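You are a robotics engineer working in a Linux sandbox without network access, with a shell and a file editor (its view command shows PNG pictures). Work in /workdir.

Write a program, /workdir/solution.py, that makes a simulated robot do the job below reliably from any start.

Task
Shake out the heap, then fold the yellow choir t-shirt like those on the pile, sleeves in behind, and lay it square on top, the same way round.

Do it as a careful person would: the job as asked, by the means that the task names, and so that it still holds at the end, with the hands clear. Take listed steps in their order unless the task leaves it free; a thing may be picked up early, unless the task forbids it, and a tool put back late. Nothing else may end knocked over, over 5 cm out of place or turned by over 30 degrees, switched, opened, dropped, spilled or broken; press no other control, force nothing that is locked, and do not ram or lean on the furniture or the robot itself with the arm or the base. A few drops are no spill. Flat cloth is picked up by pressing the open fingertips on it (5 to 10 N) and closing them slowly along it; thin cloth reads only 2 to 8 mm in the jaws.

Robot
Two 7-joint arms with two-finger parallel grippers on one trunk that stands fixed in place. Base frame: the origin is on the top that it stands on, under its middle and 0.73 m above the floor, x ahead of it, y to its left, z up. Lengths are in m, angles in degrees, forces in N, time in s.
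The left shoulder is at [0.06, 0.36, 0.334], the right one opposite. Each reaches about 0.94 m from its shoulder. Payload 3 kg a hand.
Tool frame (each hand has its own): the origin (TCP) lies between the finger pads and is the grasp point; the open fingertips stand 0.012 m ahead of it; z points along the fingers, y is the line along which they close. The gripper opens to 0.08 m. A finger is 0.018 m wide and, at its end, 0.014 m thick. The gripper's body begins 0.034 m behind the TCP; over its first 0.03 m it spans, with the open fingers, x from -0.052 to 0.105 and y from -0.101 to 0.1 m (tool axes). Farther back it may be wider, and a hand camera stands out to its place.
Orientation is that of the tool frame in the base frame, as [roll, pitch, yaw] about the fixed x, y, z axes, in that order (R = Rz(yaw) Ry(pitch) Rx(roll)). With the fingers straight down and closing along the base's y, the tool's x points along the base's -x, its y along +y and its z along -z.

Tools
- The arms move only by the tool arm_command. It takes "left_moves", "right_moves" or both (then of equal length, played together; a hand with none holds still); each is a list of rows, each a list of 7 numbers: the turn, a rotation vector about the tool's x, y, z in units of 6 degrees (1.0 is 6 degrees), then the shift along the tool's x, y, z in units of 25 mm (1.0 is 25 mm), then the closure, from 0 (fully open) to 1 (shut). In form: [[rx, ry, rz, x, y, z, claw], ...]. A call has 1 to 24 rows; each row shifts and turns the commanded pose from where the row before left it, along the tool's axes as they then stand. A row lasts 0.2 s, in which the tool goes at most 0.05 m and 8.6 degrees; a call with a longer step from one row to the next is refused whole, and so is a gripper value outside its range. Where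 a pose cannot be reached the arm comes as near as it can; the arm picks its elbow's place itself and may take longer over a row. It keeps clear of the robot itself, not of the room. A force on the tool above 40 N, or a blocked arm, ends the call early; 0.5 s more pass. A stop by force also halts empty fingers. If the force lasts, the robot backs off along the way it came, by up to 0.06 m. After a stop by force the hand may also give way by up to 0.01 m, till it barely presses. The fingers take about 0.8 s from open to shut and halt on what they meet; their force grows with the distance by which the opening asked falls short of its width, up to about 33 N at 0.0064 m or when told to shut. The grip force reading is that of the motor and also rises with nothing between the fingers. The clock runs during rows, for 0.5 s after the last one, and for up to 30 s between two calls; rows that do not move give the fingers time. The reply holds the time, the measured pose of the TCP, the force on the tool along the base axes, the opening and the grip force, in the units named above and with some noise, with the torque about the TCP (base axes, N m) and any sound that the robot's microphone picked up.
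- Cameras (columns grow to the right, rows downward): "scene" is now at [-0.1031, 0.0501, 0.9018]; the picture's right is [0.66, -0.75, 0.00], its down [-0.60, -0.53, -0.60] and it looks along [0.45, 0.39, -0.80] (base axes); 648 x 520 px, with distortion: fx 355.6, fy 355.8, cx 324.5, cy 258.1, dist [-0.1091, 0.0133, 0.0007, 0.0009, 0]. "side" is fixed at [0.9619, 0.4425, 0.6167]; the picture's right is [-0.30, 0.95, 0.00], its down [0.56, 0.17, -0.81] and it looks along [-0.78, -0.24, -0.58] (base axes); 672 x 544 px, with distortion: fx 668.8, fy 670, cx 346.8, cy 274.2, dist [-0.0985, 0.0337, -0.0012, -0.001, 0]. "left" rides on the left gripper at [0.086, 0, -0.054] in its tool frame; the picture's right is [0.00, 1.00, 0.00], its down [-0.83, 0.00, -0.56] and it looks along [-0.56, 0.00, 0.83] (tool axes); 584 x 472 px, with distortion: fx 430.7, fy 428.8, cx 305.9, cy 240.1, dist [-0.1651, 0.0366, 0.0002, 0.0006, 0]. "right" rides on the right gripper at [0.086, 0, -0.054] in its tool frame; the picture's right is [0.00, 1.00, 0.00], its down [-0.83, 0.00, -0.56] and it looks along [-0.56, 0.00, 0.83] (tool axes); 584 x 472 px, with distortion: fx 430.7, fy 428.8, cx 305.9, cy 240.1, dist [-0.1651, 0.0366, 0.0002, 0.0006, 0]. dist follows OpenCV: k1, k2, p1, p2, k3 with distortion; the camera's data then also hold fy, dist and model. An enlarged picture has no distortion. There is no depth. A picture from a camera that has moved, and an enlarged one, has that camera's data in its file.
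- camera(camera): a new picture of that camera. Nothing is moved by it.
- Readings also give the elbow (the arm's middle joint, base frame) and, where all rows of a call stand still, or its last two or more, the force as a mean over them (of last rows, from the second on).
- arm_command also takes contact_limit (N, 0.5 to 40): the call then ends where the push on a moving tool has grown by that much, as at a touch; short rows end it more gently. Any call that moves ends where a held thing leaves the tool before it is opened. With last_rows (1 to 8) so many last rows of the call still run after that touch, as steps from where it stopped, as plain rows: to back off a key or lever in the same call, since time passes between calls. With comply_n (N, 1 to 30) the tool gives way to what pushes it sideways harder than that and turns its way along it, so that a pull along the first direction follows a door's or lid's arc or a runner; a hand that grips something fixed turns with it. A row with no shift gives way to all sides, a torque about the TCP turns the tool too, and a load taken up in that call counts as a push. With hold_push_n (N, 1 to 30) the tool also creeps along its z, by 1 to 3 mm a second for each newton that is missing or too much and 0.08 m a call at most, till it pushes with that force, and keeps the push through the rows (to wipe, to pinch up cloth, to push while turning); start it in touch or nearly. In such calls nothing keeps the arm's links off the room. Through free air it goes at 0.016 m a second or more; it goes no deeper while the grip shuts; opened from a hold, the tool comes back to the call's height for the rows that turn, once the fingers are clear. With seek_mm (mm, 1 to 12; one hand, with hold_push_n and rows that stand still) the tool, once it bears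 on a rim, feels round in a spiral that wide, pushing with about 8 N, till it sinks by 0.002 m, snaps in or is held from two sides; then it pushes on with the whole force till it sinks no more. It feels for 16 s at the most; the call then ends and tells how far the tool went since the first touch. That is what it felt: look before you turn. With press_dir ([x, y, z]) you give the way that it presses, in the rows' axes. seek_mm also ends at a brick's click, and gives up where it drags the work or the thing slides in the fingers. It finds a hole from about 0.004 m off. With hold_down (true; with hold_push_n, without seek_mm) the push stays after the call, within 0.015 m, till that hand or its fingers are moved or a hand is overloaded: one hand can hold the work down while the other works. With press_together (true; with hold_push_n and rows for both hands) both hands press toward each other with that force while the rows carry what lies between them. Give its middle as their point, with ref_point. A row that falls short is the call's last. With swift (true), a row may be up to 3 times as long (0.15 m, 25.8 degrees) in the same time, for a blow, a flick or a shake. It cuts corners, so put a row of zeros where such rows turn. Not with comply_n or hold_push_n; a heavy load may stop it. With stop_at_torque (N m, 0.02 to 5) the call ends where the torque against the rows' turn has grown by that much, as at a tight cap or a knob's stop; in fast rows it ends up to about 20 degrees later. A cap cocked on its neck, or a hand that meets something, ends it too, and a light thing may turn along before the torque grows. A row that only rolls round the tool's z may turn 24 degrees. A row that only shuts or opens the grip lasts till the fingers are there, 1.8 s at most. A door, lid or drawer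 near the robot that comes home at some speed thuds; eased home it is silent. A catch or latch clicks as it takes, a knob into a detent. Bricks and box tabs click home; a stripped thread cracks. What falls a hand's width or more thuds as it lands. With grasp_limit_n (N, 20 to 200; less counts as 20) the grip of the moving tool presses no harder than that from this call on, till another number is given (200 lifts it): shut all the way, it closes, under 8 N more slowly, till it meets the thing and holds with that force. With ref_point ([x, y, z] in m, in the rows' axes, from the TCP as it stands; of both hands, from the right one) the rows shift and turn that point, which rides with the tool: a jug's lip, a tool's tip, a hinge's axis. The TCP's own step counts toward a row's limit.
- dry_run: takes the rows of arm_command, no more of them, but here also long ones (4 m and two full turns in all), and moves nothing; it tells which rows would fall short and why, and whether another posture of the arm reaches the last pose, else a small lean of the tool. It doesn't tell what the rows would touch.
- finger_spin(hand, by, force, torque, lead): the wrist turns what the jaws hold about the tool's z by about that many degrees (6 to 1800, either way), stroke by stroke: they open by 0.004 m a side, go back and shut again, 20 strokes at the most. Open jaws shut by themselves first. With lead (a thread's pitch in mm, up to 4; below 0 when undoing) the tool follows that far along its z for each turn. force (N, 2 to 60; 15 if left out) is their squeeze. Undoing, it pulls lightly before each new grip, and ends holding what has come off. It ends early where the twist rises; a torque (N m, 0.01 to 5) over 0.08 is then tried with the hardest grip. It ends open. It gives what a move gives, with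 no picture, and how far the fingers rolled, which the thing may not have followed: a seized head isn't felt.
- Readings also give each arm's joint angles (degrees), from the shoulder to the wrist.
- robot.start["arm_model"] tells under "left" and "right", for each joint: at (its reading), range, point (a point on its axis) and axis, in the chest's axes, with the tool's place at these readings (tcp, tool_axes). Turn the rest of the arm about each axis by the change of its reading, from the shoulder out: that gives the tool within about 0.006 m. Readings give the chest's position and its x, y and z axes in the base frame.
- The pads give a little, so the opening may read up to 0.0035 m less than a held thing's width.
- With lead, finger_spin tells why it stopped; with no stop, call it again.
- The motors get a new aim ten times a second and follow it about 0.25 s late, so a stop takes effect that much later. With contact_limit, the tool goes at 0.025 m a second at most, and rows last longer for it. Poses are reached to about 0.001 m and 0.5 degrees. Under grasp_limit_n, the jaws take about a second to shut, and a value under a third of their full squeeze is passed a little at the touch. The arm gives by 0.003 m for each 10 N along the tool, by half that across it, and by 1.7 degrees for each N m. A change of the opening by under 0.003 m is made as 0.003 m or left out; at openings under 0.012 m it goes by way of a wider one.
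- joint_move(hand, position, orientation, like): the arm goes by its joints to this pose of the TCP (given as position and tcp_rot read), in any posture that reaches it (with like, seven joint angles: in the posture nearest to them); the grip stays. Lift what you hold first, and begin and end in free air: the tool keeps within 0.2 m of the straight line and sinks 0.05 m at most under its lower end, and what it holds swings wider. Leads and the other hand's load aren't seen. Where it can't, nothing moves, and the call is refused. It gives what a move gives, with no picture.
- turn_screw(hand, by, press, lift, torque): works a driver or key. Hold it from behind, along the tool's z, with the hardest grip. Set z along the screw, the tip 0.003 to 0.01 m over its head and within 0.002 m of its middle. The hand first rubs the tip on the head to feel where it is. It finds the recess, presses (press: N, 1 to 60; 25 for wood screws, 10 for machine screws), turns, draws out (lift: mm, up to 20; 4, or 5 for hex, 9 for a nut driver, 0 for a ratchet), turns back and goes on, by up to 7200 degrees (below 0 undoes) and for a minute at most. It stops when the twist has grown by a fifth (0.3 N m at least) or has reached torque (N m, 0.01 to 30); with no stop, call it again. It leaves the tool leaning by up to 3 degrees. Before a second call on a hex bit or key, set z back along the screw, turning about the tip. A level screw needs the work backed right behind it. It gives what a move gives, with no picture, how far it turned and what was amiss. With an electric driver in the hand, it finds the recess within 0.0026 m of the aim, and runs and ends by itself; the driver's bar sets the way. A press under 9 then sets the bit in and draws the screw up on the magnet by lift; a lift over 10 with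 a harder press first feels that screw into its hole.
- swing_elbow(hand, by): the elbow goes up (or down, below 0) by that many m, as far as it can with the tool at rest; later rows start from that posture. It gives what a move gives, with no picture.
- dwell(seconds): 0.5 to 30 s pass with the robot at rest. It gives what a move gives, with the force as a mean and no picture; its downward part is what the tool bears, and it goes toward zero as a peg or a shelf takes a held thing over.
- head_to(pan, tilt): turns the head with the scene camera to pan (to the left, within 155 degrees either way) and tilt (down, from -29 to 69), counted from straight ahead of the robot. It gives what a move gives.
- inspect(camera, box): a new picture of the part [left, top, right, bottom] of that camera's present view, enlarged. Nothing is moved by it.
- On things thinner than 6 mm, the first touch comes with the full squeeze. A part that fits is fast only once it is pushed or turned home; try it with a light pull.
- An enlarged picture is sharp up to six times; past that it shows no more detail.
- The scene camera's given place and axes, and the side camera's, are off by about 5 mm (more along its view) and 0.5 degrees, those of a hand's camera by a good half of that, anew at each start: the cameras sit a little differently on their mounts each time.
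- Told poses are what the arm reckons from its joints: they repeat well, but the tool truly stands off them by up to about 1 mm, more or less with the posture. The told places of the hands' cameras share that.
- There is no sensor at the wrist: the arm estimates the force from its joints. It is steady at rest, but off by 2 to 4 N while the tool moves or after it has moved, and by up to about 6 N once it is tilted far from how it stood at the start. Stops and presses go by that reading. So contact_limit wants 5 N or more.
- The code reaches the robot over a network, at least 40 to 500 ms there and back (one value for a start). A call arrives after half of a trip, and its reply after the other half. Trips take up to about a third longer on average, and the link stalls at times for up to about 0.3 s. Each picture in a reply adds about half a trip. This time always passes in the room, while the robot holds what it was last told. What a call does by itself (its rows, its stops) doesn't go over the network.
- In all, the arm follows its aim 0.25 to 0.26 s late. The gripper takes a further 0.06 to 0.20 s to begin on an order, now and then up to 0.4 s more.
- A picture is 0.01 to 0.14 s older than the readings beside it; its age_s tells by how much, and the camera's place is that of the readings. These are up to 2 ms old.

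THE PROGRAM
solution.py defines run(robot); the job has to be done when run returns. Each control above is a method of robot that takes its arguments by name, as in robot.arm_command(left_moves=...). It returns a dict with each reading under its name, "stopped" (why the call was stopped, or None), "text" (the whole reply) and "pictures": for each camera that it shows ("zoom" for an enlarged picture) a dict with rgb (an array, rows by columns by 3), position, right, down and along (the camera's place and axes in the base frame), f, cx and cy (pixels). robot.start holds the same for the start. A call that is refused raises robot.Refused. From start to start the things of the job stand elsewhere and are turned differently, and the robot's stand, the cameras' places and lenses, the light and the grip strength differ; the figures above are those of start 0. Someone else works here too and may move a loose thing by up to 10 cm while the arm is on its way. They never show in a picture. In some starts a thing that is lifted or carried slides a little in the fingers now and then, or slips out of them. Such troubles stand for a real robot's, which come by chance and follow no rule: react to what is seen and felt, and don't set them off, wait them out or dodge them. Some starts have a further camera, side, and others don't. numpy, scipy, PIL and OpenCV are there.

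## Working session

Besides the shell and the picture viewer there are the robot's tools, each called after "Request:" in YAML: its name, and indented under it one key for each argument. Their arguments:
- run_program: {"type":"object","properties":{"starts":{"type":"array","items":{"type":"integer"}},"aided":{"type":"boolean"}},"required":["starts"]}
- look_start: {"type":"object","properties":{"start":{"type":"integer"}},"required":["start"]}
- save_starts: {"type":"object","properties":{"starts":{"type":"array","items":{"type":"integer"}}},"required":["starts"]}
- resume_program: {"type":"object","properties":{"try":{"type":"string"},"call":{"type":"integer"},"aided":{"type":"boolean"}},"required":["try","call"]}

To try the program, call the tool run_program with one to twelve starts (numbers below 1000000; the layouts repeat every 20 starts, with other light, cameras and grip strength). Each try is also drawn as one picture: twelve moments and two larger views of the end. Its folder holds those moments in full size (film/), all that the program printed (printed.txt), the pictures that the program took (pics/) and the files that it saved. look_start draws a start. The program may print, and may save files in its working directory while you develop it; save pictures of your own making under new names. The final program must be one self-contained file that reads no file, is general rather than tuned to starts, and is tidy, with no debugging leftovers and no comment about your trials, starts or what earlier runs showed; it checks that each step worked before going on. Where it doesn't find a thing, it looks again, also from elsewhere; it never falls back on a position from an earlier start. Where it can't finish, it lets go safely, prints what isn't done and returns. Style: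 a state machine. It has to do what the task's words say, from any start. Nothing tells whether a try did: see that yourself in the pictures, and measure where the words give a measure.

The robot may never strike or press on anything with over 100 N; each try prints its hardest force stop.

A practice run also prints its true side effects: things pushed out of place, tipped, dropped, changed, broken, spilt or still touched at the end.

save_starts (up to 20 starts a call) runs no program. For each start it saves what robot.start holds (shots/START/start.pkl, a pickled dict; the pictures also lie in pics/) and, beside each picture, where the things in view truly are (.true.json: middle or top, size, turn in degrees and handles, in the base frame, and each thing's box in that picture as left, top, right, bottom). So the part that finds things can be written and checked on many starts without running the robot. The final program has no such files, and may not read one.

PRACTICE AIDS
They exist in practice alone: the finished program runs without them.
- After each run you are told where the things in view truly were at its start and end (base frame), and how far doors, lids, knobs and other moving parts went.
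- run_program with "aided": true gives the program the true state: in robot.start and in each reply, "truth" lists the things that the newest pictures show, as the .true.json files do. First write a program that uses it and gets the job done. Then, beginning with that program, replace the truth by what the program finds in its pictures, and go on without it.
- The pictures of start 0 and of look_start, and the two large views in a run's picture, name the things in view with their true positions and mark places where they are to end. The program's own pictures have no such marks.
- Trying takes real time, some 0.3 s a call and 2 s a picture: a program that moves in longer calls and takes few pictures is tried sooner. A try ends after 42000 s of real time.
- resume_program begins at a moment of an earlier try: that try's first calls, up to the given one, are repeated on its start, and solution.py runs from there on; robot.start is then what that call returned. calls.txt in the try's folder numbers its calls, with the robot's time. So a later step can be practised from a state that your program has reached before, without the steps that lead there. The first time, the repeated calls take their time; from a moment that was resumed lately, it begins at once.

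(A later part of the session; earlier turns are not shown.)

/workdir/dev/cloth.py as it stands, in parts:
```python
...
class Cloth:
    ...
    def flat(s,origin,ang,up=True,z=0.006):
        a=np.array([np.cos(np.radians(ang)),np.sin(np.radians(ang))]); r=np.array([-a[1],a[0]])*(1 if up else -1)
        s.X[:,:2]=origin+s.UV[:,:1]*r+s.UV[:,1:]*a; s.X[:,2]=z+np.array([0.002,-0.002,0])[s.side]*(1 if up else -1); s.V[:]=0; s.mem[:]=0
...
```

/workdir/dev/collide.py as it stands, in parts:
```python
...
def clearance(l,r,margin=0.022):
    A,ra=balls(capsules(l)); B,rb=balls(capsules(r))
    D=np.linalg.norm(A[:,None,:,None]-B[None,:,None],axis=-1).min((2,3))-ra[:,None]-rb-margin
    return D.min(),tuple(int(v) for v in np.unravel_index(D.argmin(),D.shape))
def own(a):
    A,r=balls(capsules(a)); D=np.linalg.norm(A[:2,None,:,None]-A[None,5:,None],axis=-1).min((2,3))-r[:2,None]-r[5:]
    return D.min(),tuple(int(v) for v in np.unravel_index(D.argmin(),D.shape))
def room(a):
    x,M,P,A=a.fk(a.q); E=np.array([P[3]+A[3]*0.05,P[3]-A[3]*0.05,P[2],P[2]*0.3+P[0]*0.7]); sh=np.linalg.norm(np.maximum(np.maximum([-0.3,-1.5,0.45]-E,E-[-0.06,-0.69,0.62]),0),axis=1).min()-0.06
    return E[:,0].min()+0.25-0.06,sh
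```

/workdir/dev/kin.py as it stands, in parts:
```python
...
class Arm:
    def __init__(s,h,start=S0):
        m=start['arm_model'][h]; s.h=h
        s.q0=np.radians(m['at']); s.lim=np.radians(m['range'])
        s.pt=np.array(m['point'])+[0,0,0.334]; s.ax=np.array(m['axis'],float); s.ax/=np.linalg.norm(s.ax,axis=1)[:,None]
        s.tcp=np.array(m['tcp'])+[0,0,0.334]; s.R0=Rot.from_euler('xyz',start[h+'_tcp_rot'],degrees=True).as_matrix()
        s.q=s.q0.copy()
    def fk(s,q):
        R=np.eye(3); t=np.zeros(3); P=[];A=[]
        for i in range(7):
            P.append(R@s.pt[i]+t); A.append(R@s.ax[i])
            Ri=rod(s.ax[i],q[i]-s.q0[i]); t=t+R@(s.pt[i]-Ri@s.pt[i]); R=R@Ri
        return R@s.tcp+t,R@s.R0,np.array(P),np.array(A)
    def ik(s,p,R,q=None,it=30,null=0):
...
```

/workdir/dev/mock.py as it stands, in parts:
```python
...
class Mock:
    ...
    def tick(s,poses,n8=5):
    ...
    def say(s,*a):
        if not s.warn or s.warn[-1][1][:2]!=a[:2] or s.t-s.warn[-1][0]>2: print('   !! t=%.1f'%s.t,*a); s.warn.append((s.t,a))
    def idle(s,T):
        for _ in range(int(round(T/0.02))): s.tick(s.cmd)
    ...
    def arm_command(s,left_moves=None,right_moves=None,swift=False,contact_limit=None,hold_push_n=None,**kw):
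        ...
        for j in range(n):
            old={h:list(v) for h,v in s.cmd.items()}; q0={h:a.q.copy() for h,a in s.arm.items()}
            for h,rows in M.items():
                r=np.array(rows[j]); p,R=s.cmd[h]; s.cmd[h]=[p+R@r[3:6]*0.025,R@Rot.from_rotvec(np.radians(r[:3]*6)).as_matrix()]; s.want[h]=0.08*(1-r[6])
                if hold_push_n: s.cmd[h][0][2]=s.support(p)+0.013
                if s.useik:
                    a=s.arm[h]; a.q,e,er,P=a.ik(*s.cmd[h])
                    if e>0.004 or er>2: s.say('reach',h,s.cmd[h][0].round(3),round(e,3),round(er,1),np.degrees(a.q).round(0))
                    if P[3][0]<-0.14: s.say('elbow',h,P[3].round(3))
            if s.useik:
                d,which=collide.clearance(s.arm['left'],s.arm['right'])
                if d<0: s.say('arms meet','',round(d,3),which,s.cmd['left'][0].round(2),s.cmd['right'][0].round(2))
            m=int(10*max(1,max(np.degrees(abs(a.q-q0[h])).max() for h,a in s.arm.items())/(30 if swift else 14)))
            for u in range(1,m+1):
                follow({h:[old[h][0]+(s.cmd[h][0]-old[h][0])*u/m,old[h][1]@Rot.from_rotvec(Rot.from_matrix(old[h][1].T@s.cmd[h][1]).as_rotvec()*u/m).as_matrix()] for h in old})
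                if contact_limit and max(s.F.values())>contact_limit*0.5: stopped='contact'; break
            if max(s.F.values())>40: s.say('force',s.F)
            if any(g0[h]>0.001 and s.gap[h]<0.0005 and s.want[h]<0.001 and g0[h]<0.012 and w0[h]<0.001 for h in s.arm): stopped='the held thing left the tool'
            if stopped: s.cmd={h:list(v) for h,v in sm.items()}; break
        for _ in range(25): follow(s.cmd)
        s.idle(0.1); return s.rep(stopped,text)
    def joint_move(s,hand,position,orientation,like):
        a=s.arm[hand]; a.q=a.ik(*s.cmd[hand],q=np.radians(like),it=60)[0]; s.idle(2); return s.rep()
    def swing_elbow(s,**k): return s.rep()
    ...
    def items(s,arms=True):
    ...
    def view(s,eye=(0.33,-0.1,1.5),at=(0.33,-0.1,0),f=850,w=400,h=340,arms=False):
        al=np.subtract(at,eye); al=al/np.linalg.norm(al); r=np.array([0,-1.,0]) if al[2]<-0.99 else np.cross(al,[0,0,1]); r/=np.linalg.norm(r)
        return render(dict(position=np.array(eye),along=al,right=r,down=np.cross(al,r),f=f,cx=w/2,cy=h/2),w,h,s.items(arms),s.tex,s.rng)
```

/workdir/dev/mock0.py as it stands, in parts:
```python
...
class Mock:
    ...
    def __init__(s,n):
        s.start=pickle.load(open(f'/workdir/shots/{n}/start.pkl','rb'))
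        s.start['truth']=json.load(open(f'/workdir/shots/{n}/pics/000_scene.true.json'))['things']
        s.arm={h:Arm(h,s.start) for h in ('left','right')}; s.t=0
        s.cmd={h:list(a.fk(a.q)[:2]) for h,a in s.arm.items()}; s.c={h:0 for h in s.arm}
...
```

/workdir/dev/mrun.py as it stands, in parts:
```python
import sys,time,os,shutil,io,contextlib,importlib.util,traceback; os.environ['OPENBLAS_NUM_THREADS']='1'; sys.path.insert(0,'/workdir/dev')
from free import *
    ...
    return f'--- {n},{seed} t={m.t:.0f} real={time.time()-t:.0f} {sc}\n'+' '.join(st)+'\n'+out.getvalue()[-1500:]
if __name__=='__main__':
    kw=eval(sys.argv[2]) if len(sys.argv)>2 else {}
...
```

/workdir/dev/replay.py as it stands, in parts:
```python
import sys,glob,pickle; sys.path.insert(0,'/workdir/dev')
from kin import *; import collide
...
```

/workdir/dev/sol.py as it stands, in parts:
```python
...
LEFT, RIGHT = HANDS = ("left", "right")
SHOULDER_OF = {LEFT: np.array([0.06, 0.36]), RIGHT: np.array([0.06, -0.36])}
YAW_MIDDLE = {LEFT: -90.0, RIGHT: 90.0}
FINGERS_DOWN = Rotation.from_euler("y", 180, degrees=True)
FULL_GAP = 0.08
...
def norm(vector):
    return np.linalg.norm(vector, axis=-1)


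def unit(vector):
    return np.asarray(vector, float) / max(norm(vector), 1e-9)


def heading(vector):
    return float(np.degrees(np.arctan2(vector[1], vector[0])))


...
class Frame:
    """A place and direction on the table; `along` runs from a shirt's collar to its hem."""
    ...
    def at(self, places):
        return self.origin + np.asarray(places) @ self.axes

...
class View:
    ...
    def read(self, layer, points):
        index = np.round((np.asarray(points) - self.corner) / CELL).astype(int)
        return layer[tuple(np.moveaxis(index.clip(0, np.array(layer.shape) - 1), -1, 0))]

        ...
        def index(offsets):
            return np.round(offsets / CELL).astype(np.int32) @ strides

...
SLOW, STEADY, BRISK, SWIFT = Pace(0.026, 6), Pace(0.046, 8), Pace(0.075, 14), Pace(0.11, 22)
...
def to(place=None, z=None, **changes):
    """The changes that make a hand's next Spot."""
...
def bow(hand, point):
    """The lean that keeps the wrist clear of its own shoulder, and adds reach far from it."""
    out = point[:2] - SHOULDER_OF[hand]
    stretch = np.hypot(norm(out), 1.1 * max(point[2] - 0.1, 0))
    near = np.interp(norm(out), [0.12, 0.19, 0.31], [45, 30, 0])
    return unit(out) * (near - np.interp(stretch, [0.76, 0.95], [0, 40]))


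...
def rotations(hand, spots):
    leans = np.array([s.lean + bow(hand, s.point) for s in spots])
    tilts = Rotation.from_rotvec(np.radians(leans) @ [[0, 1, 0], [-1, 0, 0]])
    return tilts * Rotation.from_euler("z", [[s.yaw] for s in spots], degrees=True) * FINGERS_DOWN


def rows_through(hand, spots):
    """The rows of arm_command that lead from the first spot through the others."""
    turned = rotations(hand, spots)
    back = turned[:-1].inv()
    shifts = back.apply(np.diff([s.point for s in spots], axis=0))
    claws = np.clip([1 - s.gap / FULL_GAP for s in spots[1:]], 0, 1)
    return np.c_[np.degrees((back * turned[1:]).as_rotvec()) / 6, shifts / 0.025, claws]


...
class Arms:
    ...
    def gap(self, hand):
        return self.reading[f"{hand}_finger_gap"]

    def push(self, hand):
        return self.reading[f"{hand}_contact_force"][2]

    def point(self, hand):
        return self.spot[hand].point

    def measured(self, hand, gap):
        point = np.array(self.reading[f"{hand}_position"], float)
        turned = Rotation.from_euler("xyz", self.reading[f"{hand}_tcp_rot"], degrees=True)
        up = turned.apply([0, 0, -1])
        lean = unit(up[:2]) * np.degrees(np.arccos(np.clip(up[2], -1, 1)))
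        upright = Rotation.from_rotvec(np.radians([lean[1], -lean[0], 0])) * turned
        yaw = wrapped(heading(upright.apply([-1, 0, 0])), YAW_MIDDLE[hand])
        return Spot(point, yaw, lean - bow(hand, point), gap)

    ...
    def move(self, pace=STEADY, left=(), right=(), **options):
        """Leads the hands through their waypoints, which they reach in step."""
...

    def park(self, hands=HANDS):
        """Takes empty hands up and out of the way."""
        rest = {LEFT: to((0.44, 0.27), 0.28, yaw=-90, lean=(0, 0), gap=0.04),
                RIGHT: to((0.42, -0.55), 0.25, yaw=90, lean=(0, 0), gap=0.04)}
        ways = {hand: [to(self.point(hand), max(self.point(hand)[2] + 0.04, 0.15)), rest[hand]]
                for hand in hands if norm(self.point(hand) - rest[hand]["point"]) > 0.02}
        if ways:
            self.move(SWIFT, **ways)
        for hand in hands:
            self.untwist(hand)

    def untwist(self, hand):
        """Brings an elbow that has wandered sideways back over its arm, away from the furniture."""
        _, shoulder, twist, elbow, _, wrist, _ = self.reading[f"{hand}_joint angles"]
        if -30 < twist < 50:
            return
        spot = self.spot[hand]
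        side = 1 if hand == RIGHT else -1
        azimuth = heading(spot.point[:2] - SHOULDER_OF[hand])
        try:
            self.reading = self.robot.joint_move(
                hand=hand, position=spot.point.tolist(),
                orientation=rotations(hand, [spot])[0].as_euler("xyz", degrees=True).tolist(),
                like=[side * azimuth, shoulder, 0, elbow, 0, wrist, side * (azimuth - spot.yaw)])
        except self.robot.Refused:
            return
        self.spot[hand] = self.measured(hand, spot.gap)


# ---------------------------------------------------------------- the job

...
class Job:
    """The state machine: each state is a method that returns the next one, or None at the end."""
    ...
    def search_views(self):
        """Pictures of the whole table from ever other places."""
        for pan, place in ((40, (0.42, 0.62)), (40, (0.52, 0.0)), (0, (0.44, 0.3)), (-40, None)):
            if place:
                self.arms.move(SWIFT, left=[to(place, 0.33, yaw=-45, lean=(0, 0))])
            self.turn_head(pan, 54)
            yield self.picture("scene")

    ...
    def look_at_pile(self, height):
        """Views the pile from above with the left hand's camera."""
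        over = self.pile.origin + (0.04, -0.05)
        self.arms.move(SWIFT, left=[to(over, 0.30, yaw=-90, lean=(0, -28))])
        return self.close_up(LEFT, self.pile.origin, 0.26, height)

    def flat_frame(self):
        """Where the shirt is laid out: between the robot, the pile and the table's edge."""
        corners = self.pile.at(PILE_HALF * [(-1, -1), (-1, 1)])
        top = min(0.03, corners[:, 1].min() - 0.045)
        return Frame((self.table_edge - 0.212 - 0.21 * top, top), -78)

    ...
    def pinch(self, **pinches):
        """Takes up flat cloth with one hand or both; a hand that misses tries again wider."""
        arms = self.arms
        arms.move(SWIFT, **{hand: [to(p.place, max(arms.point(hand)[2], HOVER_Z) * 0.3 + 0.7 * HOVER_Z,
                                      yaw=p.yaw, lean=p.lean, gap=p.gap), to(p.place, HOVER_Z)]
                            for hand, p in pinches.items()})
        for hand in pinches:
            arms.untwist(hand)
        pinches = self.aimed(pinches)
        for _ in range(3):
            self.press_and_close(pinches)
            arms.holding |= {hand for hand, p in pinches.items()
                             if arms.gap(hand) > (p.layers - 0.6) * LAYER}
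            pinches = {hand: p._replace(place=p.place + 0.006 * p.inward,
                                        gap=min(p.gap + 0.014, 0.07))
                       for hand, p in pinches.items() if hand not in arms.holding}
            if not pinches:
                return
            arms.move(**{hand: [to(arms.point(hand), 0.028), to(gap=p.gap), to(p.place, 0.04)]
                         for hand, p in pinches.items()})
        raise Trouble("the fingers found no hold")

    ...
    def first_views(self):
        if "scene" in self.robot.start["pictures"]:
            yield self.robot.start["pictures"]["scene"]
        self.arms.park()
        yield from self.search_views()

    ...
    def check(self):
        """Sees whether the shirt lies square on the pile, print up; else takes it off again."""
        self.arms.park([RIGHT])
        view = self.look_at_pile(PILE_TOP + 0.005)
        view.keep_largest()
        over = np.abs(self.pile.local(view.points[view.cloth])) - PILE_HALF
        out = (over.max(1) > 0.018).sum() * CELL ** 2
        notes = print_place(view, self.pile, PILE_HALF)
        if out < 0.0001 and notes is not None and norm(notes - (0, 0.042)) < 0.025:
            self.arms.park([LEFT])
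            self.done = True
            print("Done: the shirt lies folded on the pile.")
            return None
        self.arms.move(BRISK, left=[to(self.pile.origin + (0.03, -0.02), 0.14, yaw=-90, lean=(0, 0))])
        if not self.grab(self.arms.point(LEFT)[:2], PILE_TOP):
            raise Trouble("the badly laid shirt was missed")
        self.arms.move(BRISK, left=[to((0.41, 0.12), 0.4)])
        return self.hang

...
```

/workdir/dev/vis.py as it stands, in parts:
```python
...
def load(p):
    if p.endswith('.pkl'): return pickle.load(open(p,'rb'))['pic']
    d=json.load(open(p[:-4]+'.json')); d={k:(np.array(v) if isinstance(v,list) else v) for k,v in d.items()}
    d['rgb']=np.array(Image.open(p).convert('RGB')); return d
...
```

```bash
cd /workdir/dev; cat > kbot.py <<'EOF'
import sys,os; os.environ['OPENBLAS_NUM_THREADS']='1'; sys.path.insert(0,'/workdir/dev')
from kin import *
import collide, json, importlib.util
class Refused(Exception): pass
class KBot:
    Refused=Refused
    def __init__(s,n=0):
        S=pickle.load(open(f'/workdir/shots/{n}/start.pkl','rb')); s.S=S
        s.arm={h:Arm(h,S) for h in ('left','right')}; s.cmd={h:list(a.fk(a.q)[:2]) for h,a in s.arm.items()}; s.t=0; s.reset(); s.start=s.rep(); s.start['arm_model']=S['arm_model']
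    def reset(s): s.m=dict(meet=9,own=9,wall=9,shelf=9,err=0,rate=0,l3=0,r3=0,jm=0); s.why={}
    def rep(s):
        r={'stopped':None,'time_s':s.t,'text':''}
        for h,a in s.arm.items():
            p,M=s.cmd[h]; r.update({h+'_position':p.tolist(),h+'_tcp_rot':Rot.from_matrix(M).as_euler('xyz',degrees=True).tolist(),h+'_finger_gap':0.04,h+'_contact_force':[0,0,0],h+'_joint angles':np.degrees(a.q).tolist(),h+'_elbow':a.fk(a.q)[2][3].tolist()})
        return r
    def arm_command(s,left_moves=None,right_moves=None,**k):
        M={h:r for h,r in (('left',left_moves),('right',right_moves)) if r}; m=s.m
        for j in range(len(next(iter(M.values())))):
            s.t+=0.2
            for h,rows in M.items():
                r=np.array(rows[j]); p,R=s.cmd[h]; s.cmd[h]=[p+R@r[3:6]*0.025,R@Rot.from_rotvec(np.radians(r[:3]*6)).as_matrix()]
                a=s.arm[h]; q0=a.q; a.q,e,er,P=a.ik(*s.cmd[h]); m['err']=max(m['err'],e+er*0.002); m['rate']=max(m['rate'],np.degrees(abs(a.q-q0)).max())
                w,sh=collide.room(a); m['wall']=min(m['wall'],w); m['shelf']=min(m['shelf'],sh); m['own']=min(m['own'],collide.own(a)[0]); m[h[0]+'3']=max(m[h[0]+'3'],np.degrees(a.q[2]),key=abs)
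            d,w=collide.clearance(s.arm['left'],s.arm['right'])
            if d<m['meet']: m['meet']=d; s.why=w
        s.t+=0.7; return s.rep()
    def joint_move(s,hand,like,**k):
        a=s.arm[hand]; a.q=a.ik(*s.cmd[hand],q=np.radians(like),it=80)[0]; s.m['jm']+=1; s.t+=2.5; return s.rep()
    def head_to(s,**k): return s.rep()
    def report(s):
        r=dict(s.m,why=s.why); s.reset(); return r
def loadsol(path='/workdir/dev/sol.py'):
    sp=importlib.util.spec_from_file_location('sol',path); sol=importlib.util.module_from_spec(sp); sp.loader.exec_module(sol); return sol
def pile_of(n):
    p=[t for t in json.load(open(f'/workdir/shots/{n}/pics/000_scene.true.json'))['things'] if t['name'].startswith('folded')][0]; return p['centre'][:2],p['yaw']-90
def table(R):
    for name in R[0][1]:
        row=f'{name:9s}'
        for k,f in (('meet',min),('own',min),('wall',min),('shelf',min),('err',max),('rate',max),('l3',max),('r3',max)):
            v,n,w=f(((r[name][k],n,r[name]['why']) for n,r in R),key=lambda e:abs(e[0]) if k[1]=='3' else e[0]); row+=f" {k} {v*(1000 if k[1]!='3' and k!='rate' else 1):4.0f}@{n:<2d}"+(str(w).replace(' ','') if k=='meet' else '')
        print(row,'jm',sum(r[name]['jm'] for n,r in R))
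EOF
cat > keval.py <<'EOF'
from kbot import *
from multiprocessing import Pool
class FakeView:
    height=0.003; area=0.1; points=np.zeros((1,2)); cloth=np.array([True])
    def edge(self,p,o,span=0): return p
def one(n):
    sol=loadsol(); b=KBot(n); job=sol.Job(b); arms=job.arms; job.pile=sol.Frame(*pile_of(n)); job.table_edge=0.545; job.view=FakeView(); R={}
    arms.shake=lambda n:None; job.aimed=lambda p:p; job.close_up=lambda *a:None; job.look=lambda *a:True; job.seen=lambda *a:1; job.fit_halved=lambda:0.22; sol.find_pile=lambda *a:(job.pile,1)
    def step(name,f): f(); R[name]=b.report()
    step('park0',arms.park); job.holds={'left':sol.SHOULDER_HOLD,'right':sol.HEM_HOLD}; job.print_up=False
    step('inward',job.lay); step('park1',arms.park); flat=job.flat_frame(); job.shirt=sol.Frame(flat.at((0.028,0)),flat.angle); job.view.tip=lambda o,near:(near+0.013*o,0); job.print_up=True
    step('side',job.take_side); step('outward',job.lay); step('park2',arms.park); job.shirt=flat
    step('halve',job.halve); step('fold',job.take_fold); step('stack',job.stack); step('park3',lambda:(arms.park(['right']),job.look_at_pile(0),arms.park()))
    return n,R
if __name__=='__main__':
    N=eval(sys.argv[1]) if len(sys.argv)>1 else range(20)
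    with Pool(2) as p: R=p.map(one,N)
    table(R)
    if len(sys.argv)>2:
        for n,r in R: print(n,np.round(pile_of(n)[0],2),pile_of(n)[1],*[f"|{s}: "+' '.join(f"{k} {v*(1000 if k in('meet','own','wall','shelf','err') else 1):.0f}" if k!='why' else str(v) for k,v in r[s].items()) for s in sys.argv[2:]])
EOF
time python3 keval.py "range(20)" stack
```

```text
park0     meet  148@14(8,8) own  106@18 wall   -6@18 shelf  133@12 err    0@4  rate   27@8  l3  -38@18 r3  -51@12 jm 22
inward    meet  146@5 (6,5) own   81@0  wall   91@0  shelf  255@5  err    0@16 rate   12@5  l3   36@11 r3   21@14 jm 0
park1     meet  138@5 (8,1) own   84@9  wall  116@9  shelf  271@9  err    0@19 rate   31@15 l3   44@11 r3   25@9  jm 1
side      meet  165@5 (6,5) own  187@0  wall  177@5  shelf  271@9  err    0@1  rate   18@7  l3   23@11 r3   32@2  jm 0
outward   meet   50@5 (5,3) own   38@10 wall   37@9  shelf  272@5  err    0@5  rate   18@1  l3   48@11 r3   38@2  jm 0
park2     meet  157@5 (6,5) own  175@0  wall  114@11 shelf  275@5  err    0@0  rate   24@11 l3   43@11 r3   36@2  jm 0
halve     meet   19@0 (5,6) own   63@5  wall   34@2  shelf   93@16 err    0@15 rate   28@6  l3   50@11 r3   81@2  jm 20
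fold      meet   13@5 (8,9) own   87@16 wall   90@19 shelf  100@6  err    0@0  rate   29@11 l3   68@11 r3  -59@12 jm 25
stack     meet   -4@19(5,6) own   89@16 wall    7@5  shelf  175@18 err    0@3  rate   30@12 l3  117@17 r3  163@13 jm 0
park3     meet  -23@13(8,9) own    7@19 wall   14@19 shelf  -18@19 err  131@13 rate   83@12 l3  139@17 r3  163@5  jm 11
0 [0.31 0.2 ] 5.0 |stack: meet 12 own 91 wall 30 shelf 186 err 0 rate 30 l3 20 r3 63 jm 0 (8, 9)
1 [0.35 0.22] 8.0 |stack: meet 12 own 91 wall 30 shelf 198 err 0 rate 30 l3 49 r3 49 jm 0 (8, 9)
2 [0.32 0.24] -5.0 |stack: meet 6 own 91 wall 30 shelf 193 err 0 rate 30 l3 58 r3 52 jm 0 (5, 6)
3 [0.38 0.18] 4.0 |stack: meet 13 own 91 wall 30 shelf 199 err 0 rate 29 l3 9 r3 51 jm 0 (8, 9)
4 [0.32 0.18] 6.0 |stack: meet 12 own 92 wall 30 shelf 187 err 0 rate 29 l3 47 r3 60 jm 0 (8, 9)
5 [0.33 0.16] -22.0 |stack: meet 4 own 92 wall 7 shelf 201 err 0 rate 24 l3 65 r3 153 jm 0 (5, 6)
6 [0.36 0.23] 10.0 |stack: meet 12 own 92 wall 30 shelf 199 err 0 rate 29 l3 -11 r3 44 jm 0 (8, 9)
7 [0.33 0.18] 18.0 |stack: meet 9 own 90 wall 20 shelf 197 err 0 rate 25 l3 9 r3 46 jm 0 (8, 9)
8 [0.34 0.22] 8.0 |stack: meet 12 own 92 wall 30 shelf 196 err 0 rate 29 l3 80 r3 52 jm 0 (8, 9)
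9 [0.34 0.19] 9.0 |stack: meet 12 own 91 wall 30 shelf 194 err 0 rate 30 l3 36 r3 50 jm 0 (8, 9)
10 [0.3  0.22] 3.0 |stack: meet 13 own 92 wall 30 shelf 187 err 0 rate 29 l3 54 r3 54 jm 0 (8, 9)
11 [0.34 0.22] 6.0 |stack: meet 12 own 92 wall 30 shelf 197 err 0 rate 29 l3 -10 r3 53 jm 0 (8, 9)
12 [0.32 0.22] -15.0 |stack: meet 6 own 92 wall 30 shelf 193 err 0 rate 30 l3 45 r3 67 jm 0 (5, 6)
13 [0.32 0.18] -22.0 |stack: meet 13 own 90 wall 17 shelf 192 err 0 rate 27 l3 9 r3 163 jm 0 (8, 9)
14 [0.34 0.22] -10.0 |stack: meet 1 own 91 wall 30 shelf 195 err 0 rate 30 l3 65 r3 55 jm 0 (5, 6)
15 [0.32 0.2 ] 13.0 |stack: meet 11 own 92 wall 30 shelf 193 err 0 rate 29 l3 58 r3 47 jm 0 (8, 9)
16 [0.33 0.18] -12.0 |stack: meet 7 own 89 wall 24 shelf 185 err 0 rate 29 l3 73 r3 58 jm 0 (5, 6)
17 [0.34 0.21] -13.0 |stack: meet 13 own 91 wall 30 shelf 193 err 0 rate 30 l3 117 r3 60 jm 0 (8, 9)
18 [0.28 0.19] -5.0 |stack: meet 13 own 92 wall 30 shelf 175 err 0 rate 29 l3 47 r3 55 jm 0 (8, 9)
19 [0.3 0.2] -10.0 |stack: meet -4 own 91 wall 30 shelf 181 err 0 rate 30 l3 75 r3 63 jm 0 (5, 6)
real	0m13.256s
user	0m23.709s
sys	0m0.188s
```

```bash
cd /workdir/dev; python3 - <<'EOF'
s=open('sol.py').read()
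def rep(a,b,n=1):
    global s
    assert s.count(a)==n,(s.count(a),a); s=s.replace(a,b)
a=s.index("    def untwist("); b=s.index("        try:\n            self.reading = self.robot.joint_move")
s=s[:a]+'''    def untwist(self, hand, slack):
        """Brings an elbow that has wandered sideways back over its arm, away from the furniture."""
        _, shoulder, twist, elbow, _, wrist, _ = self.reading[f"{hand}_joint angles"]
        spot = self.spot[hand]
        side = 1 if hand == RIGHT else -1
        inward = side * heading(spot.point[:2] - SHOULDER_OF[hand])
        usual = 0.6 * (inward - UNTWISTED_AT[hand])
        if abs(twist - usual) < slack:
            return
        shoulder = np.copysign(shoulder, shoulder * (90 - abs(twist)))
'''+s[b:]
rep("like=[side * azimuth, shoulder, 0, elbow, 0, wrist, side * (azimuth - spot.yaw)])","like=[inward - usual, shoulder, usual, elbow, 0, wrist, inward - side * spot.yaw])")
rep('''        for hand in hands:
            self.untwist(hand)
''','''        for hand in hands:
            self.untwist(hand, 20)
''')
rep("arms.untwist(hand)","arms.untwist(hand, 40)")
rep("FINGERS_DOWN =","UNTWISTED_AT = {LEFT: 45.0, RIGHT: 35.0}  # how far inward an arm points when its elbow is upright\nFINGERS_DOWN =")
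open('sol.py','w').write(s)
EOF
python3 keval.py "range(20)"; sed -i 's/UNTWISTED_AT = {LEFT: 45.0, RIGHT: 35.0}/UNTWISTED_AT = {LEFT: 60.0, RIGHT: 45.0}/' sol.py; python3 keval.py "range(20)" stack park3
```

```text
park0     meet  148@14(8,8) own  106@18 wall   -6@18 shelf  133@12 err    0@4  rate   27@8  l3  -38@18 r3  -51@12 jm 14
inward    meet  130@16(6,5) own   91@12 wall   82@1  shelf  120@12 err    0@18 rate   12@5  l3  -32@18 r3  -44@12 jm 0
park1     meet  145@5 (8,1) own   69@12 wall   69@12 shelf  122@12 err    0@5  rate   40@12 l3  -49@18 r3  -52@12 jm 2
side      meet  117@12(6,5) own  157@12 wall  161@12 shelf  159@12 err    0@12 rate   21@12 l3  -28@19 r3  -53@12 jm 0
outward   meet   59@5 (8,1) own   -4@12 wall  -25@7  shelf   54@12 err    0@5  rate   47@1  l3   29@12 r3 -146@1  jm 0
park2     meet  126@7 (6,5) own  137@12 wall   98@12 shelf   86@12 err    0@18 rate   42@12 l3  -31@19 r3 -135@1  jm 11
halve     meet   12@5 (5,6) own   69@5  wall   56@6  shelf   93@4  err    0@11 rate   29@4  l3  -34@19 r3  -46@4  jm 0
fold      meet    6@5 (5,6) own   55@5  wall   81@5  shelf   85@18 err    0@12 rate   31@7  l3  -38@19 r3  -60@4  jm 10
stack     meet    7@19(5,6) own   91@7  wall   49@5  shelf   89@0  err    0@3  rate   37@7  l3   36@9  r3   63@18 jm 0
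park3     meet  -15@13(8,9) own   12@13 wall   -0@19 shelf  -16@13 err   14@18 rate   89@18 l3   38@9  r3  160@18 jm 15
park0     meet  148@14(8,8) own  106@18 wall   -6@18 shelf  133@12 err    0@4  rate   27@8  l3  -38@18 r3  -51@12 jm 16
inward    meet  130@16(6,5) own   91@12 wall   82@1  shelf  120@12 err    0@18 rate   12@5  l3  -32@18 r3  -44@12 jm 0
park1     meet  145@5 (8,1) own   69@12 wall   69@12 shelf  122@12 err    0@5  rate   40@12 l3  -49@18 r3  -52@12 jm 1
side      meet   98@4 (5,5) own  157@12 wall  161@12 shelf  159@12 err    0@17 rate   22@4  l3  -52@4  r3  -53@12 jm 0
outward   meet   59@5 (8,1) own   -4@12 wall  -25@7  shelf   54@12 err    0@5  rate   47@1  l3  -53@4  r3 -146@1  jm 0
park2     meet  116@4 (5,5) own  137@12 wall   98@12 shelf   86@12 err    0@18 rate   42@12 l3  -53@4  r3 -135@1  jm 5
halve     meet    7@5 (5,6) own   64@7  wall   63@16 shelf   81@7  err    0@16 rate   39@12 l3  -39@11 r3  -55@12 jm 0
fold      meet   -2@5 (5,6) own   43@7  wall   80@12 shelf   55@12 err    0@16 rate   32@12 l3  -42@10 r3  -66@12 jm 16
stack     meet   -9@13(5,6) own   87@16 wall   59@5  shelf   75@16 err    0@3  rate   42@16 l3  -28@10 r3   67@18 jm 0
park3     meet  -14@13(8,9) own   10@13 wall   15@18 shelf  -19@13 err    0@16 rate  117@12 l3  -32@3  r3  164@17 jm 17
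0 [0.31 0.2 ] 5.0 |stack: meet 12 own 105 wall 84 shelf 116 err 0 rate 22 l3 20 r3 -24 jm 0 (8, 9) |park3: meet 18 own 109 wall 70 shelf 162 err 0 rate 30 l3 27 r3 -27 jm 2 (8, 9)
1 [0.35 0.22] 8.0 |stack: meet 4 own 95 wall 121 shelf 79 err 0 rate 34 l3 -27 r3 -29 jm 0 (5, 6) |park3: meet 18 own 122 wall 85 shelf 148 err 0 rate 27 l3 -29 r3 -30 jm 0 (8, 9)
2 [0.32 0.24] -5.0 |stack: meet 4 own 95 wall 121 shelf 79 err 0 rate 34 l3 -28 r3 48 jm 0 (5, 6) |park3: meet 17 own 111 wall 64 shelf 184 err 0 rate 28 l3 -26 r3 17 jm 1 (8, 9)
3 [0.38 0.18] 4.0 |stack: meet 5 own 106 wall 84 shelf 117 err 0 rate 30 l3 -21 r3 -33 jm 0 (5, 6) |park3: meet 18 own 117 wall 90 shelf 143 err 0 rate 32 l3 -32 r3 -36 jm 0 (8, 9)
4 [0.32 0.18] 6.0 |stack: meet 12 own 106 wall 84 shelf 117 err 0 rate 25 l3 9 r3 -42 jm 0 (8, 9) |park3: meet 18 own 102 wall 74 shelf 138 err 0 rate 35 l3 -14 r3 -44 jm 0 (8, 9)
5 [0.33 0.16] -22.0 |stack: meet 2 own 97 wall 59 shelf 114 err 0 rate 22 l3 -14 r3 -41 jm 0 (5, 6) |park3: meet -14 own 13 wall 58 shelf -12 err 0 rate 30 l3 -27 r3 -71 jm 1 (8, 9)
6 [0.36 0.23] 10.0 |stack: meet 4 own 95 wall 121 shelf 79 err 0 rate 35 l3 -28 r3 -29 jm 0 (5, 6) |park3: meet 18 own 126 wall 90 shelf 148 err 0 rate 26 l3 -29 r3 -32 jm 0 (8, 9)
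7 [0.33 0.18] 18.0 |stack: meet 5 own 98 wall 67 shelf 116 err 0 rate 31 l3 -22 r3 46 jm 0 (5, 6) |park3: meet 18 own 130 wall 80 shelf 257 err 0 rate 33 l3 -28 r3 43 jm 1 (8, 9)
8 [0.34 0.22] 8.0 |stack: meet 4 own 106 wall 84 shelf 117 err 0 rate 22 l3 -28 r3 11 jm 0 (5, 6) |park3: meet 18 own 129 wall 83 shelf 184 err 0 rate 27 l3 -28 r3 -15 jm 1 (8, 9)
9 [0.34 0.19] 9.0 |stack: meet 5 own 105 wall 84 shelf 117 err 0 rate 24 l3 -24 r3 -51 jm 0 (5, 6) |park3: meet 18 own 107 wall 84 shelf 125 err 0 rate 42 l3 -30 r3 -55 jm 0 (8, 9)
10 [0.3  0.22] 3.0 |stack: meet 4 own 106 wall 84 shelf 117 err 0 rate 24 l3 -28 r3 30 jm 0 (5, 6) |park3: meet 18 own 109 wall 69 shelf 174 err 0 rate 28 l3 -26 r3 -12 jm 1 (8, 9)
11 [0.34 0.22] 6.0 |stack: meet 4 own 106 wall 84 shelf 117 err 0 rate 21 l3 -27 r3 13 jm 0 (5, 6) |park3: meet 18 own 129 wall 83 shelf 188 err 0 rate 27 l3 -29 r3 -13 jm 1 (8, 9)
12 [0.32 0.22] -15.0 |stack: meet 4 own 106 wall 84 shelf 118 err 0 rate 19 l3 -24 r3 22 jm 0 (5, 6) |park3: meet -0 own 43 wall 62 shelf 14 err 0 rate 117 l3 -27 r3 144 jm 1 (8, 9)
13 [0.32 0.18] -22.0 |stack: meet -9 own 99 wall 68 shelf 116 err 0 rate 21 l3 -17 r3 -51 jm 0 (5, 6) |park3: meet -14 own 10 wall 58 shelf -19 err 0 rate 40 l3 -26 r3 -71 jm 1 (8, 9)
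14 [0.34 0.22] -10.0 |stack: meet 4 own 106 wall 84 shelf 118 err 0 rate 21 l3 -24 r3 35 jm 0 (5, 6) |park3: meet 10 own 101 wall 47 shelf 248 err 0 rate 36 l3 -28 r3 57 jm 1 (8, 9)
15 [0.32 0.2 ] 13.0 |stack: meet 4 own 106 wall 84 shelf 117 err 0 rate 22 l3 -27 r3 41 jm 0 (5, 6) |park3: meet 18 own 130 wall 75 shelf 231 err 0 rate 27 l3 -28 r3 34 jm 1 (8, 9)
16 [0.33 0.18] -12.0 |stack: meet 7 own 87 wall 111 shelf 75 err 0 rate 42 l3 -18 r3 63 jm 0 (5, 6) |park3: meet 2 own 85 wall 41 shelf 216 err 0 rate 23 l3 -28 r3 45 jm 1 (8, 9)
17 [0.34 0.21] -13.0 |stack: meet 4 own 106 wall 84 shelf 117 err 0 rate 20 l3 -23 r3 27 jm 0 (5, 6) |park3: meet 4 own 93 wall 64 shelf 133 err 0 rate 109 l3 -28 r3 164 jm 1 (8, 9)
18 [0.28 0.19] -5.0 |stack: meet 13 own 106 wall 84 shelf 109 err 0 rate 22 l3 12 r3 67 jm 0 (8, 9) |park3: meet 10 own 79 wall 15 shelf 224 err 0 rate 26 l3 21 r3 61 jm 2 (8, 9)
19 [0.3 0.2] -10.0 |stack: meet 7 own 106 wall 84 shelf 113 err 0 rate 22 l3 -19 r3 37 jm 0 (5, 6) |park3: meet 3 own 12 wall 58 shelf -17 err 0 rate 87 l3 -23 r3 134 jm 1 (8, 9)
```

```bash
cd /workdir/dev; python3 - <<'EOF'
s=open('sol.py').read()
def rep(a,b,n=1):
    global s
    assert s.count(a)==n,(s.count(a),a); s=s.replace(a,b)
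a=s.index("    def park("); b=s.index("# ---------------------------------------------------------------- the job")
s=s[:a]+'''    def transfer(self, hand, changes, twist=0.0):
        """Takes an empty hand somewhere by its joints, which keeps its elbow off the furniture."""
        goal = self.spot[hand]._replace(**changes)
        try:
            self.reading = self.robot.joint_move(
                hand=hand, position=goal.point.tolist(), like=posture(hand, goal, twist),
                orientation=rotations(hand, [goal])[0].as_euler("xyz", degrees=True).tolist())
            self.spot[hand] = self.measured(hand, goal.gap)
        except self.robot.Refused:
            pass
        if norm(self.point(hand) - goal.point) > 0.01:
            self.move(**{hand: [changes]})

    def untwist(self, hand):
        if abs(self.reading[f"{hand}_joint angles"][2]) > 35:
            self.transfer(hand, {})

    def park(self, hands=HANDS):
        """Takes empty hands up and out of the way."""
        rest = {LEFT: to((0.44, 0.27), 0.28, yaw=-90, lean=(0, 0)),
                RIGHT: to((0.42, -0.55), 0.25, yaw=90, lean=(0, 0))}
        hands = [hand for hand in hands if norm(self.point(hand) - rest[hand]["point"]) > 0.02]
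        low = {hand: [to(self.point(hand), 0.17, lean=(0, 0))] for hand in hands
               if self.point(hand)[2] < 0.145}
        if low:
            self.move(BRISK, **low)
        for hand in hands:
            self.transfer(hand, rest[hand], REST_TWIST[hand])


'''+s[b:]
rep("arms.untwist(hand, 40)","arms.untwist(hand)")
rep("UNTWISTED_AT = {LEFT: 60.0, RIGHT: 45.0}  # how far inward an arm points when its elbow is upright\n","REST_TWIST = {LEFT: -15.0, RIGHT: -25.0}  # an upper arm twists the other way as it swings inward\nUPPER_ARM, FOREARM = 0.3266, 0.3928\n")
rep("def rows_through(",'''def posture(hand, spot, twist):
    """Joint angles that about reach a spot, with the elbow over the arm."""
    out = spot.point[:2] - SHOULDER_OF[hand]
    lean = np.radians((spot.lean + bow(hand, spot.point)) @ unit(out))
    wrist = (norm(out) + 0.21 * np.sin(lean) - 0.088 * np.cos(lean),
             spot.point[2] + 0.21 * np.cos(lean) + 0.088 * np.sin(lean) - 0.334)
    span = min(norm(wrist), 0.71)
    at_shoulder, at_wrist = (np.degrees(np.arccos((span ** 2 + a ** 2 - b ** 2) / (2 * a * span)))
                             for a, b in ((UPPER_ARM, FOREARM), (FOREARM, UPPER_ARM)))
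    shoulder, elbow = 75.4 - heading(wrist) - at_shoulder, 26.8 + at_shoulder + at_wrist
    side = 1 if hand == RIGHT else -1
    return [side * heading(out) - twist, shoulder, twist, elbow, 0.0,
            180 - shoulder - elbow - np.degrees(lean), side * (heading(out) - spot.yaw)]


def rows_through(''')
rep("        self.arms.move(SWIFT, left=[to(over, 0.30, yaw=-90, lean=(0, -28))])","        self.arms.transfer(LEFT, to(over, 0.30, yaw=-90, lean=(0, -28)))")
rep("self.arms.move(SWIFT, left=[to(place, 0.33, yaw=-45, lean=(0, 0))])","self.arms.transfer(LEFT, to(place, 0.33, yaw=-45, lean=(0, 0)))")
rep("        self.arms.park([RIGHT])\n        view = self.look_at_pile","        self.arms.park()\n        view = self.look_at_pile")
open('sol.py','w').write(s)
k=open('keval.py').read().replace("arms.park(['right'])","arms.park()"); open('keval.py','w').write(k)
k=open('kbot.py').read()
k=k.replace("""    def joint_move(s,hand,like,**k):
        a=s.arm[hand]; a.q=a.ik(*s.cmd[hand],q=np.radians(like),it=80)[0]; s.m['jm']+=1; s.t+=2.5; return s.rep()""","""    def joint_move(s,hand,like,position,orientation):
        s.cmd[hand]=[np.array(position),Rot.from_euler('xyz',orientation,degrees=True).as_matrix()]; m=s.m
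        a=s.arm[hand]; q0=a.q; q1=a.ik(*s.cmd[hand],q=np.radians(like),it=80)[0]; s.m['jm']+=1; s.t+=2.5
        for u in np.linspace(0,1,12):
            a.q=q0+(q1-q0)*u; w,sh=collide.room(a); m['wall']=min(m['wall'],w); m['shelf']=min(m['shelf'],sh); m['own']=min(m['own'],collide.own(a)[0]); d,w=collide.clearance(s.arm['left'],s.arm['right'])
            if d<m['meet']: m['meet']=d; s.why=w
        if os.environ.get('V'): print(hand,np.round(like),np.degrees(q1).round())
        return s.rep()""")
open('kbot.py','w').write(k)
m=open('mock.py').read()
m=m.replace("""        a=s.arm[hand]; a.q=a.ik(*s.cmd[hand],q=np.radians(like),it=60)[0]; s.idle(2); return s.rep()""","""        a=s.arm[hand]; q0=a.q; q1=a.ik(np.array(position),Rot.from_euler('xyz',orientation,degrees=True).as_matrix(),q=np.radians(like),it=80)[0]
        for u in np.linspace(0,1,80):
            a.q=q0+(q1-q0)*u; s.cmd[hand]=list(a.fk(a.q)[:2]); s.tick(s.cmd)
            if int(u*80)%8==0: s.vet('joint')
        s.idle(0.6); return s.rep()
    def vet(s,tag=''):
        d,which=collide.clearance(s.arm['left'],s.arm['right'])
        if d<0: s.say('arms meet',tag,round(d,3),which,s.cmd['left'][0].round(2),s.cmd['right'][0].round(2))
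        for h,a in s.arm.items():
            w,sh=collide.room(a); o=collide.own(a)[0]
            if min(w-0.02,sh-0.05,o-0.02)<0: s.say('room/own',h,tag,np.round([w,sh,o],3),s.cmd[h][0].round(2),np.degrees(a.q).round())""")
m=m.replace("""                    if P[3][0]<-0.14: s.say('elbow',h,P[3].round(3))
            if s.useik:
                d,which=collide.clearance(s.arm['left'],s.arm['right'])
                if d<0: s.say('arms meet','',round(d,3),which,s.cmd['left'][0].round(2),s.cmd['right'][0].round(2))
""","""            if s.useik: s.vet()
""")
open('mock.py','w').write(m)
EOF
V=1 python3 keval.py "[13]" | head -16;  python3 keval.py "range(20)" stack
```

```text
park0     meet   28@13(8,8) own  193@13 wall  107@13 shelf  209@13 err    0@13 rate    0@13 l3    0@13 r3    0@13 jm 2
inward    meet  145@13(6,5) own  100@13 wall   90@13 shelf  207@13 err    0@13 rate   11@13 l3   11@13 r3  -18@13 jm 0
park1     meet  146@13(8,1) own   97@13 wall   99@13 shelf  209@13 err    0@13 rate   19@13 l3   10@13 r3  -10@13 jm 2
side      meet  146@13(6,5) own  196@13 wall  180@13 shelf  223@13 err    0@13 rate   15@13 l3   -6@13 r3  -18@13 jm 0
outward   meet   75@13(8,1) own   21@13 wall   -7@13 shelf  176@13 err    0@13 rate   17@13 l3   22@13 r3  -30@13 jm 0
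park2     meet  145@13(6,5) own  193@13 wall  133@13 shelf  208@13 err    0@13 rate   13@13 l3    8@13 r3  -28@13 jm 2
halve     meet   17@13(5,6) own   60@13 wall   41@13 shelf  193@13 err    0@13 rate   29@13 l3  -11@13 r3   36@13 jm 0
fold      meet   15@13(8,9) own  101@13 wall   94@13 shelf  185@13 err    0@13 rate   22@13 l3   21@13 r3  -19@13 jm 3
stack     meet   -6@13(5,6) own   98@13 wall   69@13 shelf  115@13 err    0@13 rate   19@13 l3   25@13 r3  -51@13 jm 0
park3     meet   -1@13(5,6) own  164@13 wall  133@13 shelf  208@13 err    0@13 rate    0@13 l3    0@13 r3    0@13 jm 4
park0     meet    4@3 (8,8) own   99@18 wall    1@18 shelf  209@12 err    0@0  rate    0@0  l3    0@0  r3    0@0  jm 40
inward    meet  139@5 (6,5) own   92@1  wall   85@6  shelf  207@12 err    0@13 rate   12@5  l3   11@5  r3  -18@5  jm 0
park1     meet  132@5 (8,1) own   91@15 wall   98@0  shelf  209@12 err    0@7  rate   19@5  l3   10@5  r3  -13@5  jm 40
side      meet  142@5 (6,5) own  194@0  wall  172@5  shelf  217@5  err    0@9  rate   15@7  l3   -7@5  r3  -19@5  jm 0
outward   meet   58@5 (8,1) own   15@12 wall   -9@5  shelf  175@5  err    0@5  rate   17@5  l3   23@1  r3  -33@5  jm 0
park2     meet  141@5 (6,5) own  193@0  wall  133@18 shelf  208@5  err    0@6  rate   15@5  l3    9@1  r3  -32@5  jm 40
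halve     meet   15@5 (5,6) own   59@5  wall   41@13 shelf   90@16 err    0@8  rate   30@16 l3  -11@11 r3  -46@6  jm 17
fold      meet   12@5 (5,6) own   99@5  wall   93@0  shelf  184@5  err    0@6  rate   25@16 l3   24@6  r3  -52@6  jm 60
stack     meet   -6@13(5,6) own   97@5  wall   60@5  shelf  109@18 err    0@6  rate   31@7  l3   27@6  r3   67@18 jm 0
park3     meet   -1@13(5,6) own  152@5  wall  133@18 shelf  207@9  err    0@0  rate    0@0  l3    0@0  r3    0@0  jm 80
0 [0.31 0.2 ] 5.0 |stack: meet 12 own 105 wall 84 shelf 116 err 0 rate 22 l3 23 r3 -24 jm 0 (8, 9)
1 [0.35 0.22] 8.0 |stack: meet 12 own 105 wall 84 shelf 117 err 0 rate 21 l3 26 r3 10 jm 0 (8, 9)
2 [0.32 0.24] -5.0 |stack: meet 13 own 106 wall 84 shelf 117 err 0 rate 20 l3 26 r3 39 jm 0 (8, 9)
3 [0.38 0.18] 4.0 |stack: meet 13 own 105 wall 84 shelf 117 err 0 rate 30 l3 24 r3 -33 jm 0 (8, 9)
4 [0.32 0.18] 6.0 |stack: meet 12 own 106 wall 85 shelf 116 err 0 rate 25 l3 22 r3 -42 jm 0 (8, 9)
5 [0.33 0.16] -22.0 |stack: meet 9 own 97 wall 60 shelf 112 err 0 rate 22 l3 25 r3 -40 jm 0 (8, 9)
6 [0.36 0.23] 10.0 |stack: meet 12 own 106 wall 84 shelf 117 err 0 rate 19 l3 27 r3 -10 jm 0 (8, 9)
7 [0.33 0.18] 18.0 |stack: meet 9 own 98 wall 68 shelf 115 err 0 rate 31 l3 23 r3 46 jm 0 (8, 9)
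8 [0.34 0.22] 8.0 |stack: meet 12 own 106 wall 84 shelf 117 err 0 rate 22 l3 25 r3 11 jm 0 (8, 9)
9 [0.34 0.19] 9.0 |stack: meet 12 own 105 wall 84 shelf 117 err 0 rate 25 l3 24 r3 -51 jm 0 (8, 9)
10 [0.3  0.22] 3.0 |stack: meet 13 own 106 wall 84 shelf 117 err 0 rate 23 l3 24 r3 30 jm 0 (8, 9)
11 [0.34 0.22] 6.0 |stack: meet 12 own 106 wall 84 shelf 117 err 0 rate 21 l3 26 r3 13 jm 0 (8, 9)
12 [0.32 0.22] -15.0 |stack: meet 13 own 106 wall 84 shelf 118 err 0 rate 19 l3 25 r3 22 jm 0 (8, 9)
13 [0.32 0.18] -22.0 |stack: meet -6 own 98 wall 69 shelf 115 err 0 rate 19 l3 25 r3 -51 jm 0 (5, 6)
14 [0.34 0.22] -10.0 |stack: meet 13 own 106 wall 84 shelf 117 err 0 rate 21 l3 26 r3 35 jm 0 (8, 9)
15 [0.32 0.2 ] 13.0 |stack: meet 11 own 106 wall 84 shelf 117 err 0 rate 22 l3 24 r3 40 jm 0 (8, 9)
16 [0.33 0.18] -12.0 |stack: meet 13 own 99 wall 74 shelf 113 err 0 rate 16 l3 24 r3 50 jm 0 (8, 9)
17 [0.34 0.21] -13.0 |stack: meet 13 own 106 wall 84 shelf 117 err 0 rate 20 l3 25 r3 27 jm 0 (8, 9)
18 [0.28 0.19] -5.0 |stack: meet 13 own 106 wall 84 shelf 109 err 0 rate 22 l3 20 r3 67 jm 0 (8, 9)
19 [0.3 0.2] -10.0 |stack: meet 13 own 105 wall 84 shelf 112 err 0 rate 22 l3 22 r3 37 jm 0 (8, 9)
```

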